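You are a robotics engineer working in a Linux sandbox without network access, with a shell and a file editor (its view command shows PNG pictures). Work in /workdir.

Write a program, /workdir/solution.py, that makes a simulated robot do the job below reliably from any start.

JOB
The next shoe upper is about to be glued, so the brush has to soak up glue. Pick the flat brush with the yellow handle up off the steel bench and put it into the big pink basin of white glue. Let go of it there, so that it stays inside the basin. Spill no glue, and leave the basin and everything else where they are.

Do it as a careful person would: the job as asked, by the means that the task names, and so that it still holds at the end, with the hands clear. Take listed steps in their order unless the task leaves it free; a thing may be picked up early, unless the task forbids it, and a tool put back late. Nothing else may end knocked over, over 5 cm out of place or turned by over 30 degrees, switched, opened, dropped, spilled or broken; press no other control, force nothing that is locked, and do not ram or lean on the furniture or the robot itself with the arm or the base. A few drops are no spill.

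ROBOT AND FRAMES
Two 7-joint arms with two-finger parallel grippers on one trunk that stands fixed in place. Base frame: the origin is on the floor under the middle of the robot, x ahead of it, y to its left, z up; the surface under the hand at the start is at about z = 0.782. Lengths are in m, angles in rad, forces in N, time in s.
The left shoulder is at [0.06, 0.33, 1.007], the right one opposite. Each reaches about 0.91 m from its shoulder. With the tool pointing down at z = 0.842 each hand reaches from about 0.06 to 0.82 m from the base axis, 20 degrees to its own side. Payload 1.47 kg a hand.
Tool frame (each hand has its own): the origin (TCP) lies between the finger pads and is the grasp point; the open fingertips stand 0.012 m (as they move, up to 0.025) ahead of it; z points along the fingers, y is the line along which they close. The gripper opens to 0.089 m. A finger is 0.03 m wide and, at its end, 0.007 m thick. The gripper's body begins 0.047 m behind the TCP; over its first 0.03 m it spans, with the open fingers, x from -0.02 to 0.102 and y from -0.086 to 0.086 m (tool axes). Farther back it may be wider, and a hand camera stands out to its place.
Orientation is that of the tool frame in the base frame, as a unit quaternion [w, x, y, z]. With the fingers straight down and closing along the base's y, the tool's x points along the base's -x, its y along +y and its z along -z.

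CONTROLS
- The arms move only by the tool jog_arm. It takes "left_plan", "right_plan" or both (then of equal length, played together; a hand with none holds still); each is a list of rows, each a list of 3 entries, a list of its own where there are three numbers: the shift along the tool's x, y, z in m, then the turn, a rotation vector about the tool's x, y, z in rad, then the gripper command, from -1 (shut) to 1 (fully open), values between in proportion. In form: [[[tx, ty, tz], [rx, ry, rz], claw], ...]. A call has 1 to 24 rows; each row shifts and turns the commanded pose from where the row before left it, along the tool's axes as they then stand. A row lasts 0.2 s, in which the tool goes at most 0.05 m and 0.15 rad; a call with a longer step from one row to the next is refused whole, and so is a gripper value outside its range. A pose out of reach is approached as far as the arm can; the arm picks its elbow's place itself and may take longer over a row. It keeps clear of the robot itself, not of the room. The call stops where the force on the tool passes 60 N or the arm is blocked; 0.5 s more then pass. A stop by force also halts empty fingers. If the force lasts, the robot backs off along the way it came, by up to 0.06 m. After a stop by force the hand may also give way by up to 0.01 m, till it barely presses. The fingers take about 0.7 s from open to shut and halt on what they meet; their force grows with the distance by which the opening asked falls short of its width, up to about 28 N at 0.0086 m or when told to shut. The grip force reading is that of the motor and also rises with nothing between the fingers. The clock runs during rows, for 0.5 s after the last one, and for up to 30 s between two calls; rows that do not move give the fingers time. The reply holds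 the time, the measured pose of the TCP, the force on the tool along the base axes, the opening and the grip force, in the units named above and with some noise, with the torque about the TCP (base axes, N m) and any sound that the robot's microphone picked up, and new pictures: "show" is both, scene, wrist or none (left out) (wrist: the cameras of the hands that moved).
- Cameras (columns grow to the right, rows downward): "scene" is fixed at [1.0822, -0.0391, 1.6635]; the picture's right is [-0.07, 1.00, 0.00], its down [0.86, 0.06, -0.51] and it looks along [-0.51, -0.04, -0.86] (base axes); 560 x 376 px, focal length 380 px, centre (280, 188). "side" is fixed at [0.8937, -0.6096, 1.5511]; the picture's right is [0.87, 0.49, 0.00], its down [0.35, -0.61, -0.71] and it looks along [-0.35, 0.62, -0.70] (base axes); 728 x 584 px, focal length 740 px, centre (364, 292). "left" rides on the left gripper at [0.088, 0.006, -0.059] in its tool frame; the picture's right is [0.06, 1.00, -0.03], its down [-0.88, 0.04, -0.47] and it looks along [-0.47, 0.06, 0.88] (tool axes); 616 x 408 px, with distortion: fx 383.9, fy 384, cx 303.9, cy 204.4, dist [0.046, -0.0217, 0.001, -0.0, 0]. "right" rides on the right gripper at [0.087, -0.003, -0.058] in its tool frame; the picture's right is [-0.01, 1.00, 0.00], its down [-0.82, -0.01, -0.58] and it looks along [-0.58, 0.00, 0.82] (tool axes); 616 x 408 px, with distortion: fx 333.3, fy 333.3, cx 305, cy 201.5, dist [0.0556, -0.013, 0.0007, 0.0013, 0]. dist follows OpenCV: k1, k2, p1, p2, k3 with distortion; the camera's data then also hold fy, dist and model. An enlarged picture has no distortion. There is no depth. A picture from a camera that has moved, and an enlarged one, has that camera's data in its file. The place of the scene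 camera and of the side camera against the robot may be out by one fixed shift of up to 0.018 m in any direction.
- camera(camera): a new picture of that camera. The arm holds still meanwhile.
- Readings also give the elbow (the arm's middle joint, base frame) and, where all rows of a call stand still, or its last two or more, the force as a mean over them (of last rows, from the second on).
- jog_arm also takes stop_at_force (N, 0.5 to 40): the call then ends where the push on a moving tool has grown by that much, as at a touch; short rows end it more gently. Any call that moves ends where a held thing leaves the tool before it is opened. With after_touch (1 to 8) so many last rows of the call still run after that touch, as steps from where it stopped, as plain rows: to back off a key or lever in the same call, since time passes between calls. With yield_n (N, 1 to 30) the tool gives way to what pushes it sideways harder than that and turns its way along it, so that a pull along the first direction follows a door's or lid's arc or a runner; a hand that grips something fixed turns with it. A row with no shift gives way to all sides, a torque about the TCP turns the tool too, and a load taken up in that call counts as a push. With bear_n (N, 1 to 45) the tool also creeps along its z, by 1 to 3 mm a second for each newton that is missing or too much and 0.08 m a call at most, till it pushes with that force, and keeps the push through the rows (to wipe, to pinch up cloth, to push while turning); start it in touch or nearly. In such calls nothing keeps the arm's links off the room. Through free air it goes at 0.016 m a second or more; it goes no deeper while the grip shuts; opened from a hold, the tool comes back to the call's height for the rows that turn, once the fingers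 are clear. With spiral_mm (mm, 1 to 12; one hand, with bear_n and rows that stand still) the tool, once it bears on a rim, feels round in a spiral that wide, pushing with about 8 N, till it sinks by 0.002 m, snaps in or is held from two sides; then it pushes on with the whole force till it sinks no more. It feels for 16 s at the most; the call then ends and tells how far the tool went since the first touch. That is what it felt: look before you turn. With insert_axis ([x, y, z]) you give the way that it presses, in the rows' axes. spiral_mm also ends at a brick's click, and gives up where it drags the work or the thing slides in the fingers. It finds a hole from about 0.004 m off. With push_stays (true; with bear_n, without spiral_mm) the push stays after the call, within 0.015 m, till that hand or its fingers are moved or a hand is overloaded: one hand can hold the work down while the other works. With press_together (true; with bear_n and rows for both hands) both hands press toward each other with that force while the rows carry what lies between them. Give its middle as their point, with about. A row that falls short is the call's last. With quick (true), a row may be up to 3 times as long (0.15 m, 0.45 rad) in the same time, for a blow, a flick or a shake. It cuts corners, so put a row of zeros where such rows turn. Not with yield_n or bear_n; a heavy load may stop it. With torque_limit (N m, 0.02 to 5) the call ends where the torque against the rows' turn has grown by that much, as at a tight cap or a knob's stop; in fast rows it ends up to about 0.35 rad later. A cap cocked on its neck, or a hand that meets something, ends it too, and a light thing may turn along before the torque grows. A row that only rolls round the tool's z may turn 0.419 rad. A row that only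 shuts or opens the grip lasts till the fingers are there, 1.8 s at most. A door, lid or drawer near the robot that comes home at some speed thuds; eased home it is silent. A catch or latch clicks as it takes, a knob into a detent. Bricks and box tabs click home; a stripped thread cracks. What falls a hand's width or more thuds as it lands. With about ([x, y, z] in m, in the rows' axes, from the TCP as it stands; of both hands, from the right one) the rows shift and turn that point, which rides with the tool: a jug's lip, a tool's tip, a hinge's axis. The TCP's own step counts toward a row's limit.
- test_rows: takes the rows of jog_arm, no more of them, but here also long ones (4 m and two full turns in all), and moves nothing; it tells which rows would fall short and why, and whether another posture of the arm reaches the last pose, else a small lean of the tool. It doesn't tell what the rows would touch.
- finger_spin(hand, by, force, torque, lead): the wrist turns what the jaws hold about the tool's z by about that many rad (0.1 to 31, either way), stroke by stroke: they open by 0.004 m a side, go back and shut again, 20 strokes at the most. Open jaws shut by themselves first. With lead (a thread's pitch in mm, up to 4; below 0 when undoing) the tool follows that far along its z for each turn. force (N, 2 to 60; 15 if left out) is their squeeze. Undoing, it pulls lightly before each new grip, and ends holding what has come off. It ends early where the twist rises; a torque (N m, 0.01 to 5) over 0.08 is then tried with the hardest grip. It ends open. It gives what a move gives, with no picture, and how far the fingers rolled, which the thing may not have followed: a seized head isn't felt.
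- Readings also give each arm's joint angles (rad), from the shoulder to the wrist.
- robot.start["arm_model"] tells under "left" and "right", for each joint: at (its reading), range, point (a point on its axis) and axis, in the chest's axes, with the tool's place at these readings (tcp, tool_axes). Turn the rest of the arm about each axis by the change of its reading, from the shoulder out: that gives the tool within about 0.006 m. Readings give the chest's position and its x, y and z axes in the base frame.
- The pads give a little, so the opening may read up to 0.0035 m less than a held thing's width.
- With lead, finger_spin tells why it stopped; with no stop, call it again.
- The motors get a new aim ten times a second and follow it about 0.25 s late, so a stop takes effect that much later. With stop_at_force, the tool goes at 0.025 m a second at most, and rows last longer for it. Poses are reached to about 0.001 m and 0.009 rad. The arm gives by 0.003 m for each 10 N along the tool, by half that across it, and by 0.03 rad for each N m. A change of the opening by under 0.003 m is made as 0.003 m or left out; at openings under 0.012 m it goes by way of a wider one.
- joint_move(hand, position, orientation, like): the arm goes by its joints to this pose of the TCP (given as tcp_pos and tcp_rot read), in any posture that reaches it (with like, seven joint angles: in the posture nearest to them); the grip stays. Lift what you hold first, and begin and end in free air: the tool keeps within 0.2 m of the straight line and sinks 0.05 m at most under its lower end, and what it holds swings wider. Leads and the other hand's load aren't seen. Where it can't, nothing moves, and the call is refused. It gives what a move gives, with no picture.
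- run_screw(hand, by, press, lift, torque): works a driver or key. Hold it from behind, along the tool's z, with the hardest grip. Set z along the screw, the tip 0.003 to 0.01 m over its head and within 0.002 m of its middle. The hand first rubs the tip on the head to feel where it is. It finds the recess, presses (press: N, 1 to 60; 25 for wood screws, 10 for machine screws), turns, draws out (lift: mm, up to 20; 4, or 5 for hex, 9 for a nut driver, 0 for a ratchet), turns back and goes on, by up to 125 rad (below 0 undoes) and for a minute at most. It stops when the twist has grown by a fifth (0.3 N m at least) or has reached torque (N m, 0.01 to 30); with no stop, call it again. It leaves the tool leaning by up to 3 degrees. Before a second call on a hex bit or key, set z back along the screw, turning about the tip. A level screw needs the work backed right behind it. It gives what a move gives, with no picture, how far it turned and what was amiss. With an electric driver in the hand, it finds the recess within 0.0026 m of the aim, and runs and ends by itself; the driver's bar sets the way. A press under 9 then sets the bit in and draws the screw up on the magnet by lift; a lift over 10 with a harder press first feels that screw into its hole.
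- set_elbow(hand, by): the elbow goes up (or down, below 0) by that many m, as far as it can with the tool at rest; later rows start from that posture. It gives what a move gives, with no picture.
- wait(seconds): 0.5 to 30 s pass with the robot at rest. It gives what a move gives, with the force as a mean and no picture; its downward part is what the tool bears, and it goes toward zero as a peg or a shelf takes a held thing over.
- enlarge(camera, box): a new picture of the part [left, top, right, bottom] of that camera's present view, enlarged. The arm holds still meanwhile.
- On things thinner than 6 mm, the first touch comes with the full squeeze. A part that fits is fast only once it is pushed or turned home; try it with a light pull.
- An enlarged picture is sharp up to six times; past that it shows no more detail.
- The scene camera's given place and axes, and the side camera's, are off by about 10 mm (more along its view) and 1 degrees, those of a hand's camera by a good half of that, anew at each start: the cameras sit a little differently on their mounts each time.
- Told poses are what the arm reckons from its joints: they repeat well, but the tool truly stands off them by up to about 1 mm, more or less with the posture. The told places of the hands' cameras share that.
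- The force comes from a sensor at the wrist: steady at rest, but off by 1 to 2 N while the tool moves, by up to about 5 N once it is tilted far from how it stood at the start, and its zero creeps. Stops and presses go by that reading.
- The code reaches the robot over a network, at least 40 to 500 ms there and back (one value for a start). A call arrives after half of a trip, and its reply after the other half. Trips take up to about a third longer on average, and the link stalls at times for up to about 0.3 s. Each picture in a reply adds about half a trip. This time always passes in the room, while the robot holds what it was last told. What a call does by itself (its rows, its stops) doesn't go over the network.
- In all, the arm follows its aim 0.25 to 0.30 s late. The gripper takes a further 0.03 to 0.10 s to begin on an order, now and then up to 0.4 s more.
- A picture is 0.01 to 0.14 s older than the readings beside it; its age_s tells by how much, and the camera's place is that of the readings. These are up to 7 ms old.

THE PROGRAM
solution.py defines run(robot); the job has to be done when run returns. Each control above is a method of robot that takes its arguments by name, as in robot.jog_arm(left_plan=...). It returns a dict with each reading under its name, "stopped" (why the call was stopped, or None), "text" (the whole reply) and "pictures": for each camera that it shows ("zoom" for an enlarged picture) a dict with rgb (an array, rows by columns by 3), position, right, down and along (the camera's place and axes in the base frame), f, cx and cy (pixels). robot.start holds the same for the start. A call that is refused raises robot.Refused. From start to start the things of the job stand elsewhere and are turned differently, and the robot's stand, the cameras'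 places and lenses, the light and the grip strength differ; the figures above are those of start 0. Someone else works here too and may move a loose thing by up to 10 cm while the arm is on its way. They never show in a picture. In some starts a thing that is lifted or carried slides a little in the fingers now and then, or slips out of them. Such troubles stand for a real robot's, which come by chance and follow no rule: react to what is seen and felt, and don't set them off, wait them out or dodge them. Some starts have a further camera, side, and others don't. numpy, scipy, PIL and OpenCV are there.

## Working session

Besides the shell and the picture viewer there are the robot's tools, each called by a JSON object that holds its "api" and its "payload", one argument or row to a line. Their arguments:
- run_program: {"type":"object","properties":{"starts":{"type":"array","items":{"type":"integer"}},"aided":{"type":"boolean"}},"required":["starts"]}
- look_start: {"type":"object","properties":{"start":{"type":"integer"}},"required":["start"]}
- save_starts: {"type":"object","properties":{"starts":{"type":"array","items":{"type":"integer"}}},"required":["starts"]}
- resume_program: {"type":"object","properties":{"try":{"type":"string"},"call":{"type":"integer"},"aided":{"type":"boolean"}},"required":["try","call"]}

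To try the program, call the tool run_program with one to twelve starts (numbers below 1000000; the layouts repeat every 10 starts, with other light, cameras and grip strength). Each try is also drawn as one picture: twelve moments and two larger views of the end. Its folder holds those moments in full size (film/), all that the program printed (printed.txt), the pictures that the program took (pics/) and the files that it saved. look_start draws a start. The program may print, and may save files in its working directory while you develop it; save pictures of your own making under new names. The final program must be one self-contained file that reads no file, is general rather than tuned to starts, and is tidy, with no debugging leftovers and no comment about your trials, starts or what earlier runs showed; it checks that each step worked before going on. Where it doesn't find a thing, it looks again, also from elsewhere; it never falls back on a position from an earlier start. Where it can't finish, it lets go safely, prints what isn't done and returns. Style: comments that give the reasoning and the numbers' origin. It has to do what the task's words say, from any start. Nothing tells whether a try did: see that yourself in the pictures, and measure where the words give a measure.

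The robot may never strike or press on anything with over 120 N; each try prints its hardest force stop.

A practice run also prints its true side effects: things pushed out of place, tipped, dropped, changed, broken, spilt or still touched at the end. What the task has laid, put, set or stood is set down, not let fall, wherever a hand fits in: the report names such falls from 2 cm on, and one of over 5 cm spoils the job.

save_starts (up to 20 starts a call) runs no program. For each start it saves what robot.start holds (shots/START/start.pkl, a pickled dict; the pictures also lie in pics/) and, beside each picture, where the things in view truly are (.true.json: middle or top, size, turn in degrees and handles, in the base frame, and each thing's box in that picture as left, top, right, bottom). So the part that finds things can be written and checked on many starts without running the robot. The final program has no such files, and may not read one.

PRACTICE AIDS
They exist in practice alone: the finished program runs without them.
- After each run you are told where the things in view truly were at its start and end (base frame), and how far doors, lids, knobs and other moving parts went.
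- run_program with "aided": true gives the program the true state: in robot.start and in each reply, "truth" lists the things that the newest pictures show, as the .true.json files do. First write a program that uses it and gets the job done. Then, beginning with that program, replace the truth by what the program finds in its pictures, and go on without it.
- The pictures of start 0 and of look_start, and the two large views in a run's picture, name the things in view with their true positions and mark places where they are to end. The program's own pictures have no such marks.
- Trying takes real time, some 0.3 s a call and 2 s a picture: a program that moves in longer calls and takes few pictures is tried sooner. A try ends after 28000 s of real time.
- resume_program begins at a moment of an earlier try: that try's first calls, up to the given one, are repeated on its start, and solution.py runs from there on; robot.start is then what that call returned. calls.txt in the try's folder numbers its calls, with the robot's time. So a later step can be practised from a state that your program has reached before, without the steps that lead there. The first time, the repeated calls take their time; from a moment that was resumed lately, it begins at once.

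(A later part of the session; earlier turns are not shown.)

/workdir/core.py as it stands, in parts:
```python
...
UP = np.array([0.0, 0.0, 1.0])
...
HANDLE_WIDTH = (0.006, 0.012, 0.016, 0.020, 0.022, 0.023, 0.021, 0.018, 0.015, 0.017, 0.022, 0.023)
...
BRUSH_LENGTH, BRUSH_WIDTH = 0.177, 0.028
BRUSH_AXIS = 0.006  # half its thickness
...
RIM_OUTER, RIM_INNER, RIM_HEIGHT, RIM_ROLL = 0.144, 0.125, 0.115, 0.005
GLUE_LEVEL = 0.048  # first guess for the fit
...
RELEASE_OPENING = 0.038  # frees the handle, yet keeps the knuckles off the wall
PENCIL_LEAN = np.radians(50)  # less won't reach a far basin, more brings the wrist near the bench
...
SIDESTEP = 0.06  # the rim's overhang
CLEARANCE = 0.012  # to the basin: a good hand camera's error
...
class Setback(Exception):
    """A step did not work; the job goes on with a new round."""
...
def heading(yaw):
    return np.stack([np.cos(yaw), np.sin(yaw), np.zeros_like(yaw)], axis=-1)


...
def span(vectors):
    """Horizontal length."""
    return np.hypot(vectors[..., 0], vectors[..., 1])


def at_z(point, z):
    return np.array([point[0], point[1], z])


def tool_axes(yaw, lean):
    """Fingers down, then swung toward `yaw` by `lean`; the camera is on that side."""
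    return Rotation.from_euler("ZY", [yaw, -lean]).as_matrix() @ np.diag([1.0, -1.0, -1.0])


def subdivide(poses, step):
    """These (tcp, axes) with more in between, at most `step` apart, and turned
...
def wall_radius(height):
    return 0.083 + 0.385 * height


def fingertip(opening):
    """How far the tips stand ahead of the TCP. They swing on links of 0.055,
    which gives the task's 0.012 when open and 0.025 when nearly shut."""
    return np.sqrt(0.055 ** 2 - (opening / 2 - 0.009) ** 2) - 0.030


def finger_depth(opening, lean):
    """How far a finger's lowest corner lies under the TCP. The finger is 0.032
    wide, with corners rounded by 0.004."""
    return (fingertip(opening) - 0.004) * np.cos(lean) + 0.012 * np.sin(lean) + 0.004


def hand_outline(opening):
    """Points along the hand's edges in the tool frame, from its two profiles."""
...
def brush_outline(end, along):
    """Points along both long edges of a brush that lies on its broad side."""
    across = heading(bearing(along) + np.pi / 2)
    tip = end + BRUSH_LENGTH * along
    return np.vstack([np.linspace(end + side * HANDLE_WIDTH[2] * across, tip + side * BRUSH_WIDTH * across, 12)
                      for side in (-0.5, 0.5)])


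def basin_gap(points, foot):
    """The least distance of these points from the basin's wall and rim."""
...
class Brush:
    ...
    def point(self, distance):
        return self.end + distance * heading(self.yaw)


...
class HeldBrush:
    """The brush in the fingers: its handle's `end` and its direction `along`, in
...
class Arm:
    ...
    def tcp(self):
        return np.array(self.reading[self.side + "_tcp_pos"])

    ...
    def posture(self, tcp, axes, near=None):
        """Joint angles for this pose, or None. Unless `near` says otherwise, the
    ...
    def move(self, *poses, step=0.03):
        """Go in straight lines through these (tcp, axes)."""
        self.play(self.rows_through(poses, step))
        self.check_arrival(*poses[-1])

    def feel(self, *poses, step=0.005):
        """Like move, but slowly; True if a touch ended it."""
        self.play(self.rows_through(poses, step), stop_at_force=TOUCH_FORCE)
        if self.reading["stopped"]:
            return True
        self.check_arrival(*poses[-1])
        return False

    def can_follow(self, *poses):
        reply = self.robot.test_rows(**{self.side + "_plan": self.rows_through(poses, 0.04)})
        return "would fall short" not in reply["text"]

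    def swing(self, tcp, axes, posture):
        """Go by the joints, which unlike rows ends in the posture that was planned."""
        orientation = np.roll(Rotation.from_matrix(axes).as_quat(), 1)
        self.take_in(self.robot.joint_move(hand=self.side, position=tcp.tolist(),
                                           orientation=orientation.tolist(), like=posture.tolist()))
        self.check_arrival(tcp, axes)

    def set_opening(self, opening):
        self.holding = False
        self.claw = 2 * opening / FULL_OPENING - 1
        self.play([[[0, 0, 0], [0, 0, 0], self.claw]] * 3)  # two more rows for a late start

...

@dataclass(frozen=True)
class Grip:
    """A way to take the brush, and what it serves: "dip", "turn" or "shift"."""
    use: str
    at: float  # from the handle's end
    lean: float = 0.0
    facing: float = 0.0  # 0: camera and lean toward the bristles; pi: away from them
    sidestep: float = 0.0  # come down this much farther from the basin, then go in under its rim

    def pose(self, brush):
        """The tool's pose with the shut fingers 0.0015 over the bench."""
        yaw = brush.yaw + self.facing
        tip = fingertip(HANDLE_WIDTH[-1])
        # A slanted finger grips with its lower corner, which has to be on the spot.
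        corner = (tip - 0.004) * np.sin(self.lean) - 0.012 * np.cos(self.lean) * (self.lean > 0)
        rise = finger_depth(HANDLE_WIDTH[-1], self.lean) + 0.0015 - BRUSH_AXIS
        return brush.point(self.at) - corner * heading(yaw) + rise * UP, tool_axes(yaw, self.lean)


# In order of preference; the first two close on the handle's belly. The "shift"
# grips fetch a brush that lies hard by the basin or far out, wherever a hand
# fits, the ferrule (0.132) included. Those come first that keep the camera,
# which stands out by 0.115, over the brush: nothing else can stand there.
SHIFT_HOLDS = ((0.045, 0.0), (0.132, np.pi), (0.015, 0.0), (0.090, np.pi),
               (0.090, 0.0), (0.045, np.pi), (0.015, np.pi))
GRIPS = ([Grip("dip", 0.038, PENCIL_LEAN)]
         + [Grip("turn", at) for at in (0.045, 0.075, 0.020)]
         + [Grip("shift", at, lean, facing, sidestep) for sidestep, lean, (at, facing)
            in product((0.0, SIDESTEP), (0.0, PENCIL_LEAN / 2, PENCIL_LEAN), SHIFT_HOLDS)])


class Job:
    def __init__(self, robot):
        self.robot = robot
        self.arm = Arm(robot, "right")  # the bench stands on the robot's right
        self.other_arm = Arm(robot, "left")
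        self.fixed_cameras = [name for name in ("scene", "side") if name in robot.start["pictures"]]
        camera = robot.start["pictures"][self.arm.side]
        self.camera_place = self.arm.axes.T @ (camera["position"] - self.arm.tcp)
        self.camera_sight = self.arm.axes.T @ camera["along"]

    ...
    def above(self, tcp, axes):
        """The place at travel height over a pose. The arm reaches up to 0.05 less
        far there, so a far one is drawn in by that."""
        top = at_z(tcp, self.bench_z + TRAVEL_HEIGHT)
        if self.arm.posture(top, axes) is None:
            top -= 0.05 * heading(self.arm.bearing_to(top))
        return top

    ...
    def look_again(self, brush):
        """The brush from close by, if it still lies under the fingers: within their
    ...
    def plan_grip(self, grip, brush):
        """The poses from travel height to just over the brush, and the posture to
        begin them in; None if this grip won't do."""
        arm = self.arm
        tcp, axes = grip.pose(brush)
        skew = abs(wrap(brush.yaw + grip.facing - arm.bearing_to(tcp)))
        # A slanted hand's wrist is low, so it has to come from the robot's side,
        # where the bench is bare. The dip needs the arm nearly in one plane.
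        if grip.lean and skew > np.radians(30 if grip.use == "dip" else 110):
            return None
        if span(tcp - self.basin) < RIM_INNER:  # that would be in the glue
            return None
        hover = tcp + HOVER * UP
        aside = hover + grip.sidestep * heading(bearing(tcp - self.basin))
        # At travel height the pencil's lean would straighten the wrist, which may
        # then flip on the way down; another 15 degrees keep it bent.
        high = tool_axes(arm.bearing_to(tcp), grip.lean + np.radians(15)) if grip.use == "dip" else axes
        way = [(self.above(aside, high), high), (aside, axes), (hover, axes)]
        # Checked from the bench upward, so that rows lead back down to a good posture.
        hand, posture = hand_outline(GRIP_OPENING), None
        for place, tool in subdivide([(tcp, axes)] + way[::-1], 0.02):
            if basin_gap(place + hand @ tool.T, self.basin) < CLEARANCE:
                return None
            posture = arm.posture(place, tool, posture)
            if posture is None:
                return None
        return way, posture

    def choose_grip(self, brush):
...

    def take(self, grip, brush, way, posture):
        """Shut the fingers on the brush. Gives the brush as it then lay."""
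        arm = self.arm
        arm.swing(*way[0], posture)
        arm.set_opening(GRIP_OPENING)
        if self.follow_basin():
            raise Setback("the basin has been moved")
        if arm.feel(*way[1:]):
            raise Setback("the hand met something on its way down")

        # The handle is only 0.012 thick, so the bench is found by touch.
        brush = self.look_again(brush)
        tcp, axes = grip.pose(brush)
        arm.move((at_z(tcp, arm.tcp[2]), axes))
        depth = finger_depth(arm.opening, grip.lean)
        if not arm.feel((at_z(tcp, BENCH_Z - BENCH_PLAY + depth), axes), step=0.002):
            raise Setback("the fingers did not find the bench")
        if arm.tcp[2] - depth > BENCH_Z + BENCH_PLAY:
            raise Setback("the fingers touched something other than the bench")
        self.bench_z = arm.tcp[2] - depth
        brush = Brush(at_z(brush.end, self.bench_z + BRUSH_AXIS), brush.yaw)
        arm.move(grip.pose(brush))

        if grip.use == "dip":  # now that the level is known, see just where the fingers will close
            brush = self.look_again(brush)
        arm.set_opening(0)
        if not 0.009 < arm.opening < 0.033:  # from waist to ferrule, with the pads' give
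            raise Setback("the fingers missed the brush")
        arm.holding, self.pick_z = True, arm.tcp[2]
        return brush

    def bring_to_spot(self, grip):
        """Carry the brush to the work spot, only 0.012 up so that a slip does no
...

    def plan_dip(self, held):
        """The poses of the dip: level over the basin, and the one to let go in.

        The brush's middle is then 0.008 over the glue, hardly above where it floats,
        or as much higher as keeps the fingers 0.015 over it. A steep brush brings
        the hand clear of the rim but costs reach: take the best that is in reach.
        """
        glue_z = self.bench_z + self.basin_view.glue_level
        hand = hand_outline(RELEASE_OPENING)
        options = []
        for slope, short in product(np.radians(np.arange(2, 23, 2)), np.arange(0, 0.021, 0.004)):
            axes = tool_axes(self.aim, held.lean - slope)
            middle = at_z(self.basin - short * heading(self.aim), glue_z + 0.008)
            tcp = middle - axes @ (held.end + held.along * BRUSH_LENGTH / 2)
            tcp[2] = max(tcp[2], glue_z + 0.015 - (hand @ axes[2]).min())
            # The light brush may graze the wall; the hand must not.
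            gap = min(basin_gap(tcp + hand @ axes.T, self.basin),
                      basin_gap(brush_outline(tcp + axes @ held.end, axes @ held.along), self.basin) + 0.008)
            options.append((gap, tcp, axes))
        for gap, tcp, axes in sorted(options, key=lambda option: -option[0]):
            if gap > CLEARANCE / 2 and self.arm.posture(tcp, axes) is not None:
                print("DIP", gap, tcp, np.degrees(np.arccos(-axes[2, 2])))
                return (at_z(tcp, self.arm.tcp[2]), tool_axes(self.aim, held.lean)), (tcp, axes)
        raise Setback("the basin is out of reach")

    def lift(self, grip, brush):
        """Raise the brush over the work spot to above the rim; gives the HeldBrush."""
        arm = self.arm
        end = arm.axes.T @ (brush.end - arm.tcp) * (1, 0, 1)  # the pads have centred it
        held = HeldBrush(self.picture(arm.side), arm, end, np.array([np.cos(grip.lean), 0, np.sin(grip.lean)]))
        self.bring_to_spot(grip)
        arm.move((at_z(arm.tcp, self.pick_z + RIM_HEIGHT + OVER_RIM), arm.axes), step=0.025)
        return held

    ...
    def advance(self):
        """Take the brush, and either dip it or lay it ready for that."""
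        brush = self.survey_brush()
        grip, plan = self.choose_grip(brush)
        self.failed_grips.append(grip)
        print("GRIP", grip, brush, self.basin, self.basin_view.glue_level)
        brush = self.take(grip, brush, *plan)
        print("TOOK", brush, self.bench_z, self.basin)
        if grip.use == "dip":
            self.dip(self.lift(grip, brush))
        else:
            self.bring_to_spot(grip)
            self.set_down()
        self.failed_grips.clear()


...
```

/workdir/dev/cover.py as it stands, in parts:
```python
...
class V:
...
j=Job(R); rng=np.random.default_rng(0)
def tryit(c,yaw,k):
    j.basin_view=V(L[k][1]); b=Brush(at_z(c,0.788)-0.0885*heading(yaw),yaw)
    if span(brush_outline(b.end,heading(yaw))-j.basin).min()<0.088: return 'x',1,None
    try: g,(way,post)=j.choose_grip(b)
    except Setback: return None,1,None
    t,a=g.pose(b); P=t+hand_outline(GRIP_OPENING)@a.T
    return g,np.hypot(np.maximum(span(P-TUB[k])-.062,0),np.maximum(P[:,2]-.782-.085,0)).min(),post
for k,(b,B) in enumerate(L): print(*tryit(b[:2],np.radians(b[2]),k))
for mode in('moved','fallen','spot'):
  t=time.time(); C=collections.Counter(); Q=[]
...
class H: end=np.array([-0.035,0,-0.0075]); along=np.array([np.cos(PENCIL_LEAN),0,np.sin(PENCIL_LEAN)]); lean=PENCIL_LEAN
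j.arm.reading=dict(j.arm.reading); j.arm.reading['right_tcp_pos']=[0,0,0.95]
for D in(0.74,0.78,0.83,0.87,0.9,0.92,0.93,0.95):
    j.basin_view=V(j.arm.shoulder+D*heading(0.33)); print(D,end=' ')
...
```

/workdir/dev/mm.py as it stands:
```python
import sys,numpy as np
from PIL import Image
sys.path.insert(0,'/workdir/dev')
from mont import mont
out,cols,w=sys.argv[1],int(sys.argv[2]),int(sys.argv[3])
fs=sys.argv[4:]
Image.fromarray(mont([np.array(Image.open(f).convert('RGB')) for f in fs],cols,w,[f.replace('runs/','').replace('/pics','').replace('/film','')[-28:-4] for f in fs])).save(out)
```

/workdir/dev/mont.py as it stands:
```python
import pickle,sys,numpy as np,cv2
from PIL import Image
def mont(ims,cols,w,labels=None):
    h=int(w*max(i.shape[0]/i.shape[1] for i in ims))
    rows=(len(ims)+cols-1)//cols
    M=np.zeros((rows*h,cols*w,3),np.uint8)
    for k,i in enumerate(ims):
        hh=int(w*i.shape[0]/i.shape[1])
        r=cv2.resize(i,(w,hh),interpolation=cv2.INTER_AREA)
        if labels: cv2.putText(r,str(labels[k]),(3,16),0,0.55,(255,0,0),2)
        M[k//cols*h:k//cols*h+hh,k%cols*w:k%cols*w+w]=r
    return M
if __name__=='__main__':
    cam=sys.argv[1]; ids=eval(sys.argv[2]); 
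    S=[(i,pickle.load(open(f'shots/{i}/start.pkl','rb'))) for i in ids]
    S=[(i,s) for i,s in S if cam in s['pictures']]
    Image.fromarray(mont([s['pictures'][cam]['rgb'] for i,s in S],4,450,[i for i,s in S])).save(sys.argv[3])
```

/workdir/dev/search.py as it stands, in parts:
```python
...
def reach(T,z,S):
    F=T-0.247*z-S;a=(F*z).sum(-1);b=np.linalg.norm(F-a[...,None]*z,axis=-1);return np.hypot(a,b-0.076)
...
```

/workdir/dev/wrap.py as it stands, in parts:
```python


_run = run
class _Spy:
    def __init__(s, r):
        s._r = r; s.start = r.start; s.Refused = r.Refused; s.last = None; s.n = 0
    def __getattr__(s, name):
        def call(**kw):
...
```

```bash
cd /workdir && python3 - <<'E'
s=open('core.py').read()
def rep(a,b):
    global s
    assert s.count(a)==1,(s.count(a),a)
    s=s.replace(a,b)

a=s.index('@dataclass(frozen=True)\nclass Grip'); b=s.index('class Job:')
s=s[:a]+'''@dataclass(frozen=True)
class Grip:
    """A way to set the fingers at the brush. Its use is to "dip" it, to "turn" it
    toward the basin, or to fetch it from an awkward place: to "shift" it, or to
    "rake" it back with the open fingers, set down behind it."""
    use: str
    at: float  # from the handle's end
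    lean: float = 0.0
    facing: float = 0.0  # of camera and lean; 0 is toward the bristles
    sidestep: float = 0.0  # come down this much farther from the basin, then go in under its rim

    def pose(self, brush):
        """The tool's pose with the shut fingers 0.0015 over the bench."""
        yaw = brush.yaw + self.facing
        tip = fingertip(HANDLE_WIDTH[-1])
        # A slanted finger grips with its lower corner, which has to be on the spot.
        corner = (tip - 0.004) * np.sin(self.lean) - 0.012 * np.cos(self.lean) * (self.lean > 0)
        # To rake, that corner passes half the brush, its own slant over it (0.014) and some air.
        beyond = BRUSH_WIDTH / 2 + 0.020 if self.use == "rake" else 0
        rise = finger_depth(HANDLE_WIDTH[-1], self.lean) + 0.0015 - BRUSH_AXIS
        return brush.point(self.at) + (beyond - corner) * heading(yaw) + rise * UP, tool_axes(yaw, self.lean)


# In order of preference. The handle's belly holds best; its end gains reach.
# A shift takes the brush wherever a hand fits, the ferrule (0.132) included,
# if it can with the camera over the brush, where nothing else can stand.
SHIFT_HOLDS = ((0.045, 0.0), (0.132, np.pi), (0.015, 0.0), (0.090, np.pi), (0.045, np.pi), (0.015, np.pi))
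GRIPS = ([Grip("dip", at, PENCIL_LEAN) for at in (0.038, 0.022)]
         + [Grip("turn", at) for at in (0.045, 0.070, 0.020)]
         + [Grip("shift", at, lean, facing, sidestep) for sidestep, lean, (at, facing)
            in product((0.0, SIDESTEP), (0.0, PENCIL_LEAN / 2, PENCIL_LEAN), SHIFT_HOLDS)]
         + [Grip("rake", at, lean, facing, SIDESTEP) for lean, at, facing
            in product(np.radians((50, 60)), (0.090, 0.045, 0.132, 0.0, BRUSH_LENGTH), (-np.pi / 2, np.pi / 2))])

# How far a slanted hand may be turned out of the arm's plane. Its wrist is low,
# so it has to come from the robot's side, where the bench is bare; for the dip
# it must not flip either.
MOST_SKEW = {"dip": np.radians(30), "rake": np.radians(50), "shift": np.radians(110)}


'''+s[b:]
rep('''        # A slanted hand's wrist is low, so it has to come from the robot's side,
        # where the bench is bare. The dip needs the arm nearly in one plane.
        if grip.lean and skew > np.radians(30 if grip.use == "dip" else 110):''','''        if grip.lean and skew > MOST_SKEW[grip.use]:''')
rep('''        if span(tcp - self.basin) < RIM_INNER:  # that would be in the glue''','''        if span(tcp - self.basin) < wall_radius(GLUE_LEVEL):  # that would be in the glue''')
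rep('''    def take(self, grip, brush, way, posture):
        """Shut the fingers on the brush. Gives the brush as it then lay."""''','''    def approach(self, grip, brush, way, posture):
        """Bring the open fingers into the grip's pose. Gives the brush as last seen."""''')
rep('''        arm.move(grip.pose(brush))

        if grip.use == "dip":  # now that the level is known, see just where the fingers will close
            brush = self.look_again(brush)
        arm.set_opening(0)
''','''        arm.move(grip.pose(brush))
        return brush

    def grasp(self):
        arm = self.arm
        arm.set_opening(0)
''')
rep('''        arm.holding, self.pick_z = True, arm.tcp[2]
        return brush
''','''        arm.holding, self.pick_z = True, arm.tcp[2]
''')
rep('''        """Raise the brush over the work spot to above the rim; gives the HeldBrush."""
        arm = self.arm
''','''        """Take the brush and raise it over the work spot to above the rim."""
        arm = self.arm
        brush = self.look_again(brush)  # with the level known, this tells just where the fingers close
        self.grasp()
''')
rep('''        brush = self.take(grip, brush, *plan)
''','''        brush = self.approach(grip, brush, *plan)
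''')
rep('''        else:
            self.bring_to_spot(grip)
''','''        elif grip.use == "rake":  # by 0.1, which is room for an upright hand
            if self.arm.feel((self.arm.tcp - 0.1 * heading(self.aim), self.arm.axes)):
                raise Setback("the brush did not come along")
        else:
            self.grasp()
            self.bring_to_spot(grip)
''')
open('core.py','w').write(s)
s=open('dev/cover.py').read()
s=s.replace("for k,(b,B) in enumerate(L): print(*tryit(b[:2],np.radians(b[2]),k))\n","")
s+='''H.end=np.array([-0.035,0,-0.0075])+0.016*H.along
for D in(0.78,0.87,0.9,0.92,0.93,0.94,0.95):
    j.basin_view=V(j.arm.shoulder+D*heading(0.33)); print(D,end=' ')
    try: j.plan_dip(H)
    except Setback as e: print(e)
'''
open('dev/cover.py','w').write(s)
E
python3 dev/cover.py
```

```text
tub 6 [ 0.72 -0.17] Grip(use='shift', at=0.015, lean=0.0, facing=3.141592653589793, sidestep=0.0) 0.01411482806108636
moved Counter({('turn', 0.045, 0.0, 0, 0.0): 193, ('dip', 0.038, 0.9, 0, 0.0): 43, ('turn', 0.07, 0.0, 0, 0.0): 12, ('shift', 0.132, 0.0, 3, 0.0): 9, ('shift', 0.132, 0.4, 3, 0.0): 7, ('shift', 0.015, 0.0, 3, 0.0): 6, ('rake', 0.045, 0.9, 2, 0.06): 6, ('rake', 0.09, 0.9, -2, 0.06): 5, ('turn', 0.02, 0.0, 0, 0.0): 5, ('shift', 0.015, 0.4, 0, 0.0): 3, ('rake', 0.132, 0.9, 2, 0.06): 2, ('rake', 0.177, 0.9, -2, 0.06): 2, ('rake', 0.0, 0.9, 2, 0.06): 2, ('shift', 0.132, 0.9, 3, 0.06): 2, ('shift', 0.015, 0.0, 0, 0.0): 1, ('shift', 0.015, 0.9, 0, 0.0): 1, ('shift', 0.09, 0.0, 3, 0.0): 1}) 14.617506742477417 [0.313 0.595 0.85  0.057 0.174 0.637]
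none 0 [ 0.72 -0.07] 97 0.122
none 0 [ 0.71 -0.06] -88 0.123
tub 1 [ 0.78 -0.17] Grip(use='rake', at=0.0, lean=np.float64(0.8726646259971648), facing=-1.5707963267948966, sidestep=0.06) 0.0
none 3 [ 0.73 -0.19] -65 0.125
none 9 [ 0.7  -0.06] 80 0.133
fallen Counter({('dip', 0.038, 0.9, 0, 0.0): 94, ('turn', 0.045, 0.0, 0, 0.0): 65, ('shift', 0.015, 0.0, 3, 0.0): 17, ('shift', 0.045, 0.0, 3, 0.0): 14, ('turn', 0.02, 0.0, 0, 0.0): 12, ('shift', 0.015, 0.9, 0, 0.0): 12, ('shift', 0.045, 0.9, 0, 0.06): 6, ('shift', 0.132, 0.4, 3, 0.0): 4, None: 4, ('shift', 0.015, 0.4, 0, 0.0): 3, ('shift', 0.015, 0.9, 0, 0.06): 3, ('rake', 0.132, 0.9, 2, 0.06): 1, ('rake', 0.177, 0.9, 2, 0.06): 1, ('rake', 0.045, 0.9, 2, 0.06): 1, ('rake', 0.0, 0.9, -2, 0.06): 1, ('rake', 0.177, 1.0, -2, 0.06): 1, ('rake', 0.132, 0.9, -2, 0.06): 1}) 10.866150379180908 [0.261 0.595 0.921 0.029 0.134 0.304]
spot Counter({('dip', 0.038, 0.9, 0, 0.0): 297, ('turn', 0.045, 0.0, 0, 0.0): 3}) 6.361608505249023 [0.143 0.346 0.603 0.014 0.053 0.139]
0.74 DIP 0.02333171154052229 [ 0.707 -0.108  0.881] 28.000000000000007
   path gap 0.025143988377883838 0.015331711540522291
0.78 DIP 0.023331711540522278 [ 0.745 -0.095  0.881] 28.000000000000007
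   path gap 0.025143988377883838 0.01533171154052228
0.83 DIP 0.023331711540522278 [ 0.793 -0.079  0.881] 28.000000000000007
   path gap 0.025143988377883838 0.015331711540522189
0.87 DIP 0.02333171154052229 [ 0.83  -0.066  0.881] 28.000000000000007
   path gap 0.025143988377883838 0.015331711540522291
0.9 DIP 0.016974987381464923 [ 0.859 -0.056  0.876] 34.0
   path gap 0.016974987381464923 0.01203558163527283
0.92 DIP 0.009899059995436311 [ 0.877 -0.05   0.874] 42.00000000000001
   path gap 0.009899059995436305 0.012283825131825138
0.93 the basin is out of reach
0.95 the basin is out of reach
0.78 DIP 0.0229452786783085 [ 0.731 -0.1    0.887] 28.000000000000007
0.87 DIP 0.0229452786783085 [ 0.816 -0.071  0.887] 28.000000000000007
0.9 DIP 0.01874020156462646 [ 0.843 -0.062  0.885] 30.000000000000004
0.92 DIP 0.010440518615671524 [ 0.859 -0.056  0.88 ] 34.0
0.93 the basin is out of reach
0.94 the basin is out of reach
0.95 the basin is out of reach
```

```bash
cd /workdir && python3 - <<'E'
s=open('core.py').read()
def rep(a,b):
    global s
    assert s.count(a)==1,(s.count(a),a)
    s=s.replace(a,b)
rep('''# In order of preference. The handle's belly holds best; its end gains reach.
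# A shift takes''','''# In order of preference; the first two close on the handle's belly.
# A shift takes''')
rep('''[Grip("dip", at, PENCIL_LEAN) for at in (0.038, 0.022)]''','''[Grip("dip", 0.038, PENCIL_LEAN)]''')
rep('''    def can_follow(self, *poses):''','''    def creep(self, *poses):
        """Go slowly where the way ought to be free."""
        if self.feel(*poses):
            raise Setback("the hand met something on its way")

    def can_follow(self, *poses):''')
rep('''        """The poses from travel height to just over the brush, and the posture to
        begin them in; None if this grip won't do."""''','''        """Where the descent to the brush begins, in which posture, and where it
        stops for a closer look; None if this grip won't do."""''')
rep('''        way = [(self.above(aside, high), high), (aside, axes), (hover, axes)]
''','''        top = (self.above(aside, high), high)
''')
rep("subdivide([(tcp, axes)] + way[::-1], 0.02)","subdivide([(tcp, axes), (hover, axes), (aside, axes), top], 0.02)")
rep("        return way, posture\n","        return top, posture, (aside, axes)\n")
rep("def approach(self, grip, brush, way, posture):","def approach(self, grip, brush, top, posture, low):")
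rep("arm.swing(*way[0], posture)","arm.swing(*top, posture)")
rep('''        if arm.feel(*way[1:]):
            raise Setback("the hand met something on its way down")

        # The handle is only 0.012 thick, so the bench is found by touch.
        brush = self.look_again(brush)
        tcp, axes = grip.pose(brush)
        arm.move((at_z(tcp, arm.tcp[2]), axes))
''','''        arm.creep(low)
        brush = self.look_again(brush)
        tcp, axes = grip.pose(brush)
        arm.creep((at_z(tcp, arm.tcp[2]), axes))

        # The handle is only 0.012 thick, so the bench is found by touch.
''')
rep('''            if self.arm.feel((self.arm.tcp - 0.1 * heading(self.aim), self.arm.axes)):
                raise Setback("the brush did not come along")
''','''            self.arm.creep((self.arm.tcp - 0.1 * heading(self.aim), self.arm.axes))
''')
a=s.index('    def plan_dip'); b=s.index('    def lift')
s=s[:a]+'''    def plan_dip(self, held):
        """The poses of the dip: level over the basin, and the one to let go in.

        The brush's middle is then 0.008 over the glue, hardly above where it floats,
        or as much higher as keeps the fingers 0.015 over it. A steep brush brings
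        the hand clear of the rim but costs reach: take the best that is in reach,
        and stay higher only where the hand fits in no other way.
        """
        glue_z = self.bench_z + self.basin_view.glue_level
        hand = hand_outline(RELEASE_OPENING)

        def option(height, slope, short):
            axes = tool_axes(self.aim, held.lean - slope)
            middle = at_z(self.basin - short * heading(self.aim), glue_z + height)
            tcp = middle - axes @ (held.end + held.along * BRUSH_LENGTH / 2)
            tcp[2] = max(tcp[2], glue_z + 0.015 - (hand @ axes[2]).min())
            # The light brush may graze the wall; the hand must not.
            gap = min(basin_gap(tcp + hand @ axes.T, self.basin),
                      basin_gap(brush_outline(tcp + axes @ held.end, axes @ held.along), self.basin) + 0.008)
            return gap, tcp, axes

        shapes = list(product(np.radians(np.arange(4, 23, 2)), np.arange(0, 0.021, 0.004)))
        for height in (0.008, 0.020, 0.030, 0.040):
            for gap, tcp, axes in sorted((option(height, *shape) for shape in shapes), key=lambda o: -o[0]):
                if gap > CLEARANCE and self.arm.posture(tcp, axes) is not None:
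                    print("DIP", height, gap, tcp, np.degrees(np.arccos(-axes[2, 2])))
                    return (at_z(tcp, self.arm.tcp[2]), tool_axes(self.aim, held.lean)), (tcp, axes)
        raise Setback("the basin is out of reach")

'''+s[b:]
open('core.py','w').write(s)
s=open('dev/cover.py').read()
s=s[:s.index('H.end=np.array([-0.035,0,-0.0075])+0.016')].replace("(0.74,0.78,0.83,0.87,0.9,0.92,0.93,0.95)","(0.78,0.87,0.89,0.9,0.91,0.92,0.93,0.94,0.95,0.96)")
open('dev/cover.py','w').write(s)
E
python3 dev/cover.py | tail -22; cat core.py dev/wrap.py > solution.py
```

```text
Traceback (most recent call last):
  File "/workdir/dev/cover.py", line 28, in <module>
    g,tub,post=tryit(c,yaw,k%10)
               ~~~~~^^^^^^^^^^^^
  File "/workdir/dev/cover.py", line 17, in tryit
    try: g,(way,post)=j.choose_grip(b)
           ^^^^^^^^^^
ValueError: too many values to unpack (expected 2)
```

```bash
cd /workdir && sed -i 's/g,(way,post)=/g,(way,post,_)=/' dev/cover.py && python3 dev/cover.py | tail -21 | cut -c1-200
```

```text
fallen Counter({('dip', 0.038, 0.9, 0, 0.0): 94, ('turn', 0.045, 0.0, 0, 0.0): 65, ('shift', 0.015, 0.0, 3, 0.0): 17, ('shift', 0.045, 0.0, 3, 0.0): 14, ('turn', 0.02, 0.0, 0, 0.0): 12, ('shift', 0.01
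spot Counter({('dip', 0.038, 0.9, 0, 0.0): 297, ('turn', 0.045, 0.0, 0, 0.0): 3}) 6.105916976928711 [0.143 0.346 0.603 0.014 0.053 0.139]
0.78 DIP 0.008 0.023331711540522278 [ 0.745 -0.095  0.881] 28.000000000000007
   path gap 0.025143988377883838 0.01533171154052228
0.87 DIP 0.008 0.02333171154052229 [ 0.83  -0.066  0.881] 28.000000000000007
   path gap 0.025143988377883838 0.015331711540522291
0.89 DIP 0.008 0.019804620527287282 [ 0.85  -0.059  0.878] 31.99999999999999
   path gap 0.020488476334491544 0.011804620527287282
0.9 DIP 0.008 0.016974987381464923 [ 0.859 -0.056  0.876] 34.0
   path gap 0.016974987381464923 0.01203558163527283
0.91 DIP 0.02 0.01958970147018809 [ 0.869 -0.053  0.884] 37.99999999999999
   path gap 0.01958970147018809 0.013443194462561599
0.92 DIP 0.02 0.01474782439914071 [ 0.861 -0.056  0.886] 36.00000000000001
   path gap 0.014747824399140703 0.010498680117488024
0.93 DIP 0.03 0.01775215680406485 [ 0.872 -0.052  0.892] 39.99999999999999
   path gap 0.01775215680406485 0.014447629482141292
0.94 DIP 0.03 0.013621474390688722 [ 0.877 -0.05   0.89 ] 42.00000000000001
   path gap 0.013621474390688806 0.009179549310507372
0.95 DIP 0.04 0.014722650221631429 [ 0.884 -0.048  0.896] 46.0
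   path gap 0.014722650221631418 0.009964273324703333
0.96 the basin is out of reach
```

```bash
cd /workdir && cat > dev/wrap.py <<'E'


import builtins, time
_log = open('log.txt', 'w')
def print(*a):
    builtins.print(*a, file=_log, flush=True)
    k = str(a[0])
    if k == 'GRIP': builtins.print('GRIP', a[1].use, a[1].at, round(float(a[1].lean), 1), round(a[1].facing, 1), a[1].sidestep, end='; ')
    elif k == 'HELD' and (abs(a[3]) > 3 or np.linalg.norm(a[2]) > 0.004): builtins.print('HELD %.2f' % a[1], a[2], '%.1f %.1f' % a[3:], end='; ')
    elif k.startswith(('Setback', 'Done', 'Not')): builtins.print(*a, end='; ')
_run = run
class _Spy:
    def __init__(s, r):
        s._r = r; s.start = r.start; s.Refused = r.Refused; s.last = None; s.n = 0
    def __getattr__(s, name):
        def call(**kw):
            s.n += 1
            r = getattr(s._r, name)(**kw)
            if 't' in r:
                print(' ', s.n, name, r['t'], r['right_tcp_pos'], r['right_ft_force'], r['right_opening'], r['right_joint angles'], (r['stopped'] or '')[:70])
            T = [(t['name'][:9], t['centre'], t['yaw'], t['tilt']) for t in r.get('truth', []) if t['name'] in ('glue brush', 'pink glue basin')]
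            if T and T != s.last: print('      truth', T); s.last = T
            return r
        return call
def run(robot):
    np.set_printoptions(suppress=True, precision=4)
    _run(_Spy(robot))
E
cat core.py dev/wrap.py > solution.py
```

```text
(no output)
```

{"api": "run_program", "payload": {
  "starts": [110,111,112,113,114,115,116,117,118,119,102,129],
  "aided": true
}}

```text
start 110: the program ran to its end; ended at 104 s after 65 calls; force stops 0; side effects: none; picture: runs/011_start110/film.png
truly, at the start (base frame, m): glue brush middle [0.506, -0.178, 0.787], turned 139.0 degrees; pink glue basin middle [0.832, -0.035, 0.839], turned -89.0 degrees; open upper on the side table middle [0.468, 0.352, 0.802]
truly, at the end (base frame, m): glue brush middle [0.824, -0.041, 0.831], turned 20.0 degrees; pink glue basin middle [0.832, -0.035, 0.839], turned -89.0 degrees; open upper on the side table middle [0.468, 0.352, 0.802]; upper on the side table middle [0.583, 0.627, 0.825]; upper on the side table middle [0.443, 0.75, 0.827]
GRIP turn 0.045 0.0 0.0 0.0; GRIP dip 0.038 0.9 0.0 0.0; Done: the brush lies in the basin's glue.;

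start 111: the program ran to its end; ended at 107 s after 65 calls; force stops 0; side effects: none; picture: runs/011_start111/film.png
truly, at the start (base frame, m): glue brush middle [0.541, -0.003, 0.78], turned 23.0 degrees; pink glue basin middle [0.887, -0.073, 0.831], turned -91.0 degrees; open upper on the side table middle [0.539, 0.329, 0.795]
truly, at the end (base frame, m): glue brush middle [0.895, -0.069, 0.824], turned 20.0 degrees; pink glue basin middle [0.887, -0.073, 0.831], turned -91.0 degrees; open upper on the side table middle [0.539, 0.329, 0.795]; upper on the side table middle [0.664, 0.599, 0.818]; upper on the side table middle [0.53, 0.727, 0.819]
GRIP dip 0.038 0.9 0.0 0.0; Setback: the brush slipped out of the fingers; GRIP dip 0.038 0.9 0.0 0.0; Done: the brush lies in the basin's glue.;

start 112: the program ran to its end; ended at 167 s after 102 calls; force stops 0; side effects: none; picture: runs/011_start112/film.png
truly, at the start (base frame, m): glue brush middle [0.652, -0.27, 0.789], turned -78.0 degrees; pink glue basin middle [0.861, -0.127, 0.84], turned -93.0 degrees
truly, at the end (base frame, m): glue brush middle [0.852, -0.123, 0.832], turned 10.0 degrees; pink glue basin middle [0.861, -0.127, 0.84], turned -93.0 degrees; upper on the side table middle [0.53, 0.684, 0.828]; open upper on the side table middle [0.526, 0.285, 0.803]; upper on the side table middle [0.66, 0.551, 0.826]
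GRIP turn 0.045 0.0 0.0 0.0; Setback: the brush is no longer where it lay; GRIP shift 0.015 0.9 0.0 0.06; GRIP turn 0.045 0.0 0.0 0.0; GRIP dip 0.038 0.9 0.0 0.0; Done: the brush lies in the basin's glue.;

start 113: the program ran to its end; ended at 174 s after 102 calls; force stops 0; side effects: none; picture: runs/011_start113/film.png
truly, at the start (base frame, m): glue brush middle [0.557, -0.215, 0.78], turned 138.0 degrees; pink glue basin middle [0.842, -0.127, 0.832], turned -92.0 degrees; open upper on the side table middle [0.501, 0.28, 0.795]
truly, at the end (base frame, m): glue brush middle [0.836, -0.136, 0.824], turned 19.0 degrees; pink glue basin middle [0.842, -0.127, 0.832], turned -92.0 degrees; upper on the side table middle [0.631, 0.548, 0.818]; upper on the side table middle [0.499, 0.679, 0.82]; open upper on the side table middle [0.501, 0.28, 0.795]
GRIP turn 0.045 0.0 0.0 0.0; Setback: the brush is no longer where it lay; GRIP shift 0.132 0.0 3.1 0.0; GRIP turn 0.045 0.0 0.0 0.0; GRIP dip 0.038 0.9 0.0 0.0; Done: the brush lies in the basin's glue.;

start 114: the program ran to its end; ended at 83 s after 58 calls; force stops 0; side effects: none; picture: runs/011_start114/film.png
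truly, at the start (base frame, m): glue brush middle [0.605, -0.329, 0.788], turned 28.0 degrees; pink glue basin middle [0.81, -0.106, 0.84], turned -92.0 degrees; open upper on the side table middle [0.467, 0.3, 0.803]
truly, at the end (base frame, m): glue brush middle [0.806, -0.108, 0.832], turned 17.0 degrees; pink glue basin middle [0.81, -0.106, 0.84], turned -92.0 degrees; upper on the side table middle [0.596, 0.569, 0.826]; open upper on the side table middle [0.467, 0.3, 0.803]; upper on the side table middle [0.463, 0.698, 0.828]
GRIP turn 0.045 0.0 0.0 0.0; Setback: the brush is no longer where it lay; GRIP dip 0.038 0.9 0.0 0.0; Done: the brush lies in the basin's glue.;

start 115: the program ran to its end; ended at 110 s after 65 calls; force stops 0; side effects: none; picture: runs/011_start115/film.png
truly, at the start (base frame, m): glue brush middle [0.531, -0.153, 0.794], turned 169.0 degrees; pink glue basin middle [0.841, -0.087, 0.846], turned -90.0 degrees; open upper on the side table middle [0.484, 0.307, 0.809]
truly, at the end (base frame, m): glue brush middle [0.833, -0.093, 0.838], turned 5.0 degrees; pink glue basin middle [0.841, -0.087, 0.846], turned -90.0 degrees; upper on the side table middle [0.604, 0.58, 0.832]; open upper on the side table middle [0.484, 0.307, 0.809]; upper on the side table middle [0.467, 0.705, 0.834]
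GRIP turn 0.045 0.0 0.0 0.0; GRIP dip 0.038 0.9 0.0 0.0; Done: the brush lies in the basin's glue.;

start 116: the program ran to its end; ended at 117 s after 80 calls; force stops 0; side effects: none; picture: runs/011_start116/film.png
truly, at the start (base frame, m): glue brush middle [0.63, -0.196, 0.781], turned 102.0 degrees; pink glue basin middle [0.856, -0.056, 0.832], turned -90.0 degrees; open upper on the side table middle [0.498, 0.337, 0.795]
truly, at the end (base frame, m): glue brush middle [0.864, -0.051, 0.825], turned 26.0 degrees; pink glue basin middle [0.856, -0.056, 0.832], turned -90.0 degrees; open upper on the side table middle [0.498, 0.337, 0.795]; upper on the side table middle [0.617, 0.61, 0.819]; upper on the side table middle [0.479, 0.735, 0.82]
GRIP turn 0.045 0.0 0.0 0.0; Setback: the brush is no longer where it lay; GRIP turn 0.045 0.0 0.0 0.0; GRIP dip 0.038 0.9 0.0 0.0; Done: the brush lies in the basin's glue.;

start 117: the program ran to its end; ended at 101 s after 65 calls; force stops 0; side effects: none; picture: runs/011_start117/film.png
truly, at the start (base frame, m): glue brush middle [0.633, -0.046, 0.79], turned 106.0 degrees; pink glue basin middle [0.87, 0.005, 0.841], turned -83.0 degrees; open upper on the side table middle [0.471, 0.357, 0.804]
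truly, at the end (base frame, m): glue brush middle [0.869, 0.004, 0.833], turned 23.0 degrees; pink glue basin middle [0.87, 0.005, 0.841], turned -83.0 degrees; open upper on the side table middle [0.471, 0.357, 0.804]; upper on the side table middle [0.559, 0.641, 0.827]
GRIP turn 0.045 0.0 0.0 0.0; GRIP dip 0.038 0.9 0.0 0.0; Done: the brush lies in the basin's glue.;

start 118: the program ran to its end; ended at 99 s after 66 calls; force stops 0; side effects: none; picture: runs/011_start118/film.png
truly, at the start (base frame, m): glue brush middle [0.549, 0.021, 0.784], turned -80.0 degrees; pink glue basin middle [0.896, 0.004, 0.836], turned -84.0 degrees
truly, at the end (base frame, m): glue brush middle [0.887, -0.001, 0.828], turned 25.0 degrees; pink glue basin middle [0.896, 0.004, 0.836], turned -84.0 degrees; open upper on the side table middle [0.498, 0.356, 0.799]
GRIP turn 0.045 0.0 0.0 0.0; GRIP dip 0.038 0.9 0.0 0.0; Done: the brush lies in the basin's glue.;

start 119: the program ran to its end; ended at 321 s after 201 calls; force stops 0; side effects: none; picture: runs/011_start119/film.png
truly, at the start (base frame, m): glue brush middle [0.599, 0.044, 0.794], turned -64.0 degrees; pink glue basin middle [0.827, -0.012, 0.846], turned -89.0 degrees; open upper on the side table middle [0.461, 0.373, 0.809]
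truly, at the end (base frame, m): glue brush middle [0.593, -0.108, 0.794], turned 24.0 degrees; pink glue basin middle [0.827, -0.012, 0.846], turned -89.0 degrees; open upper on the side table middle [0.461, 0.373, 0.809]; small glue tub middle [0.881, -0.22, 0.829], turned -141.0 degrees; upper on the end plate middle [0.997, -0.169, 0.807]; upper on the side table middle [0.574, 0.649, 0.832]; beaker of clean water middle [0.909, -0.32, 0.839], turned -73.0 degrees
GRIP turn 0.045 0.0 0.0 0.0; Setback: the brush is no longer where it lay; GRIP turn 0.045 0.0 0.0 0.0; Setback: the brush is no longer where it lay; GRIP turn 0.07 0.0 0.0 0.0; Setback: the brush is no longer where it lay; GRIP turn 0.07 0.0 0.0 0.0; Setback: the brush is no longer where it lay; GRIP turn 0.02 0.0 0.0 0.0; Setback: the brush is no longer where it lay; GRIP turn 0.02 0.0 0.0 0.0; Setback: the brush is no longer where it lay; GRIP shift 0.045 0.0 0.0 0.0; Setback: the brush is no longer where it lay; GRIP shift 0.045 0.0 0.0 0.0; Setback: the brush is no longer where it lay; GRIP shift 0.015 0.0 0.0 0.0; Setback: the brush is no longer where it lay; GRIP shift 0.015 0.0 0.0 0.0; Setback: the brush is no longer where it lay; GRIP shift 0.09 0.0 3.1 0.0; GRIP turn 0.045 0.0 0.0 0.0; Not done: the brush was not seen in the basin (the brush is no longer where it lay).;

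start 102: the program ran to its end; ended at 128 s after 85 calls; force stops 0; side effects: none; picture: runs/011_start102/film.png
truly, at the start (base frame, m): glue brush middle [0.652, -0.27, 0.789], turned -78.0 degrees; pink glue basin middle [0.861, -0.127, 0.84], turned -93.0 degrees
truly, at the end (base frame, m): glue brush middle [0.853, -0.116, 0.832], turned 1.0 degrees; pink glue basin middle [0.861, -0.127, 0.84], turned -93.0 degrees
GRIP turn 0.045 0.0 0.0 0.0; Setback: the brush slipped out of the fingers; GRIP turn 0.045 0.0 0.0 0.0; GRIP dip 0.038 0.9 0.0 0.0; Done: the brush lies in the basin's glue.;

start 129: the program ran to its end; ended at 133 s after 66 calls; force stops 0; side effects: none; picture: runs/011_start129/film.png
truly, at the start (base frame, m): glue brush middle [0.599, 0.044, 0.794], turned -64.0 degrees; pink glue basin middle [0.827, -0.012, 0.846], turned -89.0 degrees; open upper on the side table middle [0.461, 0.373, 0.809]
truly, at the end (base frame, m): glue brush middle [0.817, -0.015, 0.838], turned 19.0 degrees; pink glue basin middle [0.827, -0.012, 0.846], turned -89.0 degrees; open upper on the side table middle [0.461, 0.373, 0.809]; upper on the side table middle [0.574, 0.649, 0.832]; upper on the side table middle [0.433, 0.771, 0.834]
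GRIP turn 0.045 0.0 0.0 0.0; GRIP dip 0.038 0.9 0.0 0.0; Done: the brush lies in the basin's glue.;
```

```bash
cd /workdir && ls runs/011_start119; L=$(find runs/011_start119 -name log.txt); grep -E "^(AGAIN|GRIP)|truth" $L | cut -c1-180 | head -40; P=runs/011_start119/pics; python3 dev/mm.py /tmp/m.png 3 520 $(ls $P/*right.png | sed -n '3p;4p;10p;16p;34p;37p')
```

```text
calls.txt
film
film.png
log.txt
pics
printed.txt
solution.py
      truth [('glue brus', [0.599, 0.044, 0.794], -64.0, 0), ('pink glue', [0.827, -0.012, 0.846], -89.0, 0)]
GRIP Grip(use='turn', at=0.045, lean=0.0, facing=0.0, sidestep=0.0) Brush(end=array([0.5684, 0.1374, 0.788 ]), yaw=np.float64(-1.1290139847712064)) [ 0.8319 -0.0079  0.782 ] 0.0487
AGAIN 0.9458851533407797 0.00718755254771163 -0.018834525043127052 0.0022389984737030133
GRIP Grip(use='turn', at=0.045, lean=0.0, facing=0.0, sidestep=0.0) Brush(end=array([0.5681, 0.1376, 0.788 ]), yaw=np.float64(-1.1295068676441011)) [ 0.832  -0.0079  0.782 ] 0.0489
AGAIN 0.9455818664650298 0.0079944771869602 -0.018386301255648094 0.0019132893781432792
GRIP Grip(use='turn', at=0.07, lean=0.0, facing=0.0, sidestep=0.0) Brush(end=array([0.5679, 0.1372, 0.788 ]), yaw=np.float64(-1.1287544898129598)) [ 0.832  -0.0078  0.782 ] 0.04882
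AGAIN 0.9435482087594605 0.002394468114488778 -0.017731743463487906 0.0030076086248485012
GRIP Grip(use='turn', at=0.07, lean=0.0, facing=0.0, sidestep=0.0) Brush(end=array([0.5684, 0.1376, 0.788 ]), yaw=np.float64(-1.1290430816893537)) [ 0.8319 -0.0079  0.782 ] 0.04894
AGAIN 0.9438150765157244 0.0026798798486721937 -0.018454916438248595 0.00249068436749722
GRIP Grip(use='turn', at=0.02, lean=0.0, facing=0.0, sidestep=0.0) Brush(end=array([0.5683, 0.1373, 0.788 ]), yaw=np.float64(-1.127167886843461)) [ 0.832 -0.008  0.782] 0.048896600
AGAIN 0.9680773354331943 0.011874827490619176 -0.018839986470367654 0.0017095890826386295
GRIP Grip(use='turn', at=0.02, lean=0.0, facing=0.0, sidestep=0.0) Brush(end=array([0.5683, 0.1372, 0.788 ]), yaw=np.float64(-1.1289133330039758)) [ 0.8319 -0.0079  0.782 ] 0.04886
AGAIN 0.9687471667253167 0.012641675466443797 -0.018807418360790203 0.0030141224095729946
GRIP Grip(use='shift', at=0.045, lean=0.0, facing=0.0, sidestep=0.0) Brush(end=array([0.5682, 0.1375, 0.788 ]), yaw=np.float64(-1.129269705167852)) [ 0.8318 -0.0079  0.782 ] 0.0489
AGAIN 0.9428708228777832 0.007049345371701947 -0.018476527247931435 0.0009262932640830002
GRIP Grip(use='shift', at=0.045, lean=0.0, facing=0.0, sidestep=0.0) Brush(end=array([0.5681, 0.1371, 0.788 ]), yaw=np.float64(-1.1288100872132034)) [ 0.832  -0.0078  0.782 ] 0.048
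AGAIN 0.9332004556553724 0.010509202711262466 -0.017944599244650427 0.012752927149129789
GRIP Grip(use='shift', at=0.015, lean=0.0, facing=0.0, sidestep=0.0) Brush(end=array([0.5685, 0.1377, 0.788 ]), yaw=np.float64(-1.1293979592778038)) [ 0.832 -0.008  0.782] 0.048852
AGAIN 0.9742728500807253 0.012535128872728339 -0.01921251202827322 0.005084001930959037
GRIP Grip(use='shift', at=0.015, lean=0.0, facing=0.0, sidestep=0.0) Brush(end=array([0.5681, 0.1376, 0.788 ]), yaw=np.float64(-1.1290332575793154)) [ 0.8318 -0.0079  0.782 ] 0.048
AGAIN 0.9739587995945139 0.011769940810045093 -0.019097698681481305 -0.001152200764204192
GRIP Grip(use='shift', at=0.09, lean=0.0, facing=3.141592653589793, sidestep=0.0) Brush(end=array([0.568 , 0.1373, 0.788 ]), yaw=np.float64(-1.1281272708836778)) [ 0.8317 -0.0078  
AGAIN 0.8427429207913358 -0.0052572794720217985 -0.010646060828428285 0.0030834276814553085
      truth [('glue brus', [0.6, 0.045, 0.795], -64.0, 0), ('pink glue', [0.827, -0.012, 0.846], -89.0, 0)]
      truth [('glue brus', [0.559, -0.136, 0.806], -64.0, 0), ('pink glue', [0.827, -0.012, 0.846], -89.0, 0)]
      truth [('glue brus', [0.559, -0.136, 0.795], -64.0, 0), ('pink glue', [0.827, -0.012, 0.846], -89.0, 0)]
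      truth [('glue brus', [0.559, -0.136, 0.794], -64.0, 0), ('pink glue', [0.827, -0.012, 0.846], -89.0, 0)]
GRIP Grip(use='turn', at=0.045, lean=0.0, facing=0.0, sidestep=0.0) Brush(end=array([ 0.5263, -0.0532,  0.795 ]), yaw=np.float64(-1.1222867740424731)) [ 0.8318 -0.0088  0.789 ] 0.0
AGAIN 0.9527239872450255 0.00292065876325945 -0.010375413226499876 -0.0051533247268911175
      truth [('glue brus', [0.556, -0.138, 0.795], -63.0, 0), ('pink glue', [0.827, -0.012, 0.846], -89.0, 0)]
      truth [('glue brus', [0.592, -0.107, 0.807], 24.0, 0), ('pink glue', [0.827, -0.012, 0.846], -89.0, 0)]
      truth [('glue brus', [0.593, -0.108, 0.795], 24.0, 0), ('pink glue', [0.827, -0.012, 0.846], -89.0, 0)]
      truth [('glue brus', [0.593, -0.108, 0.794], 24.0, 0), ('pink glue', [0.827, -0.012, 0.846], -89.0, 0)]
```

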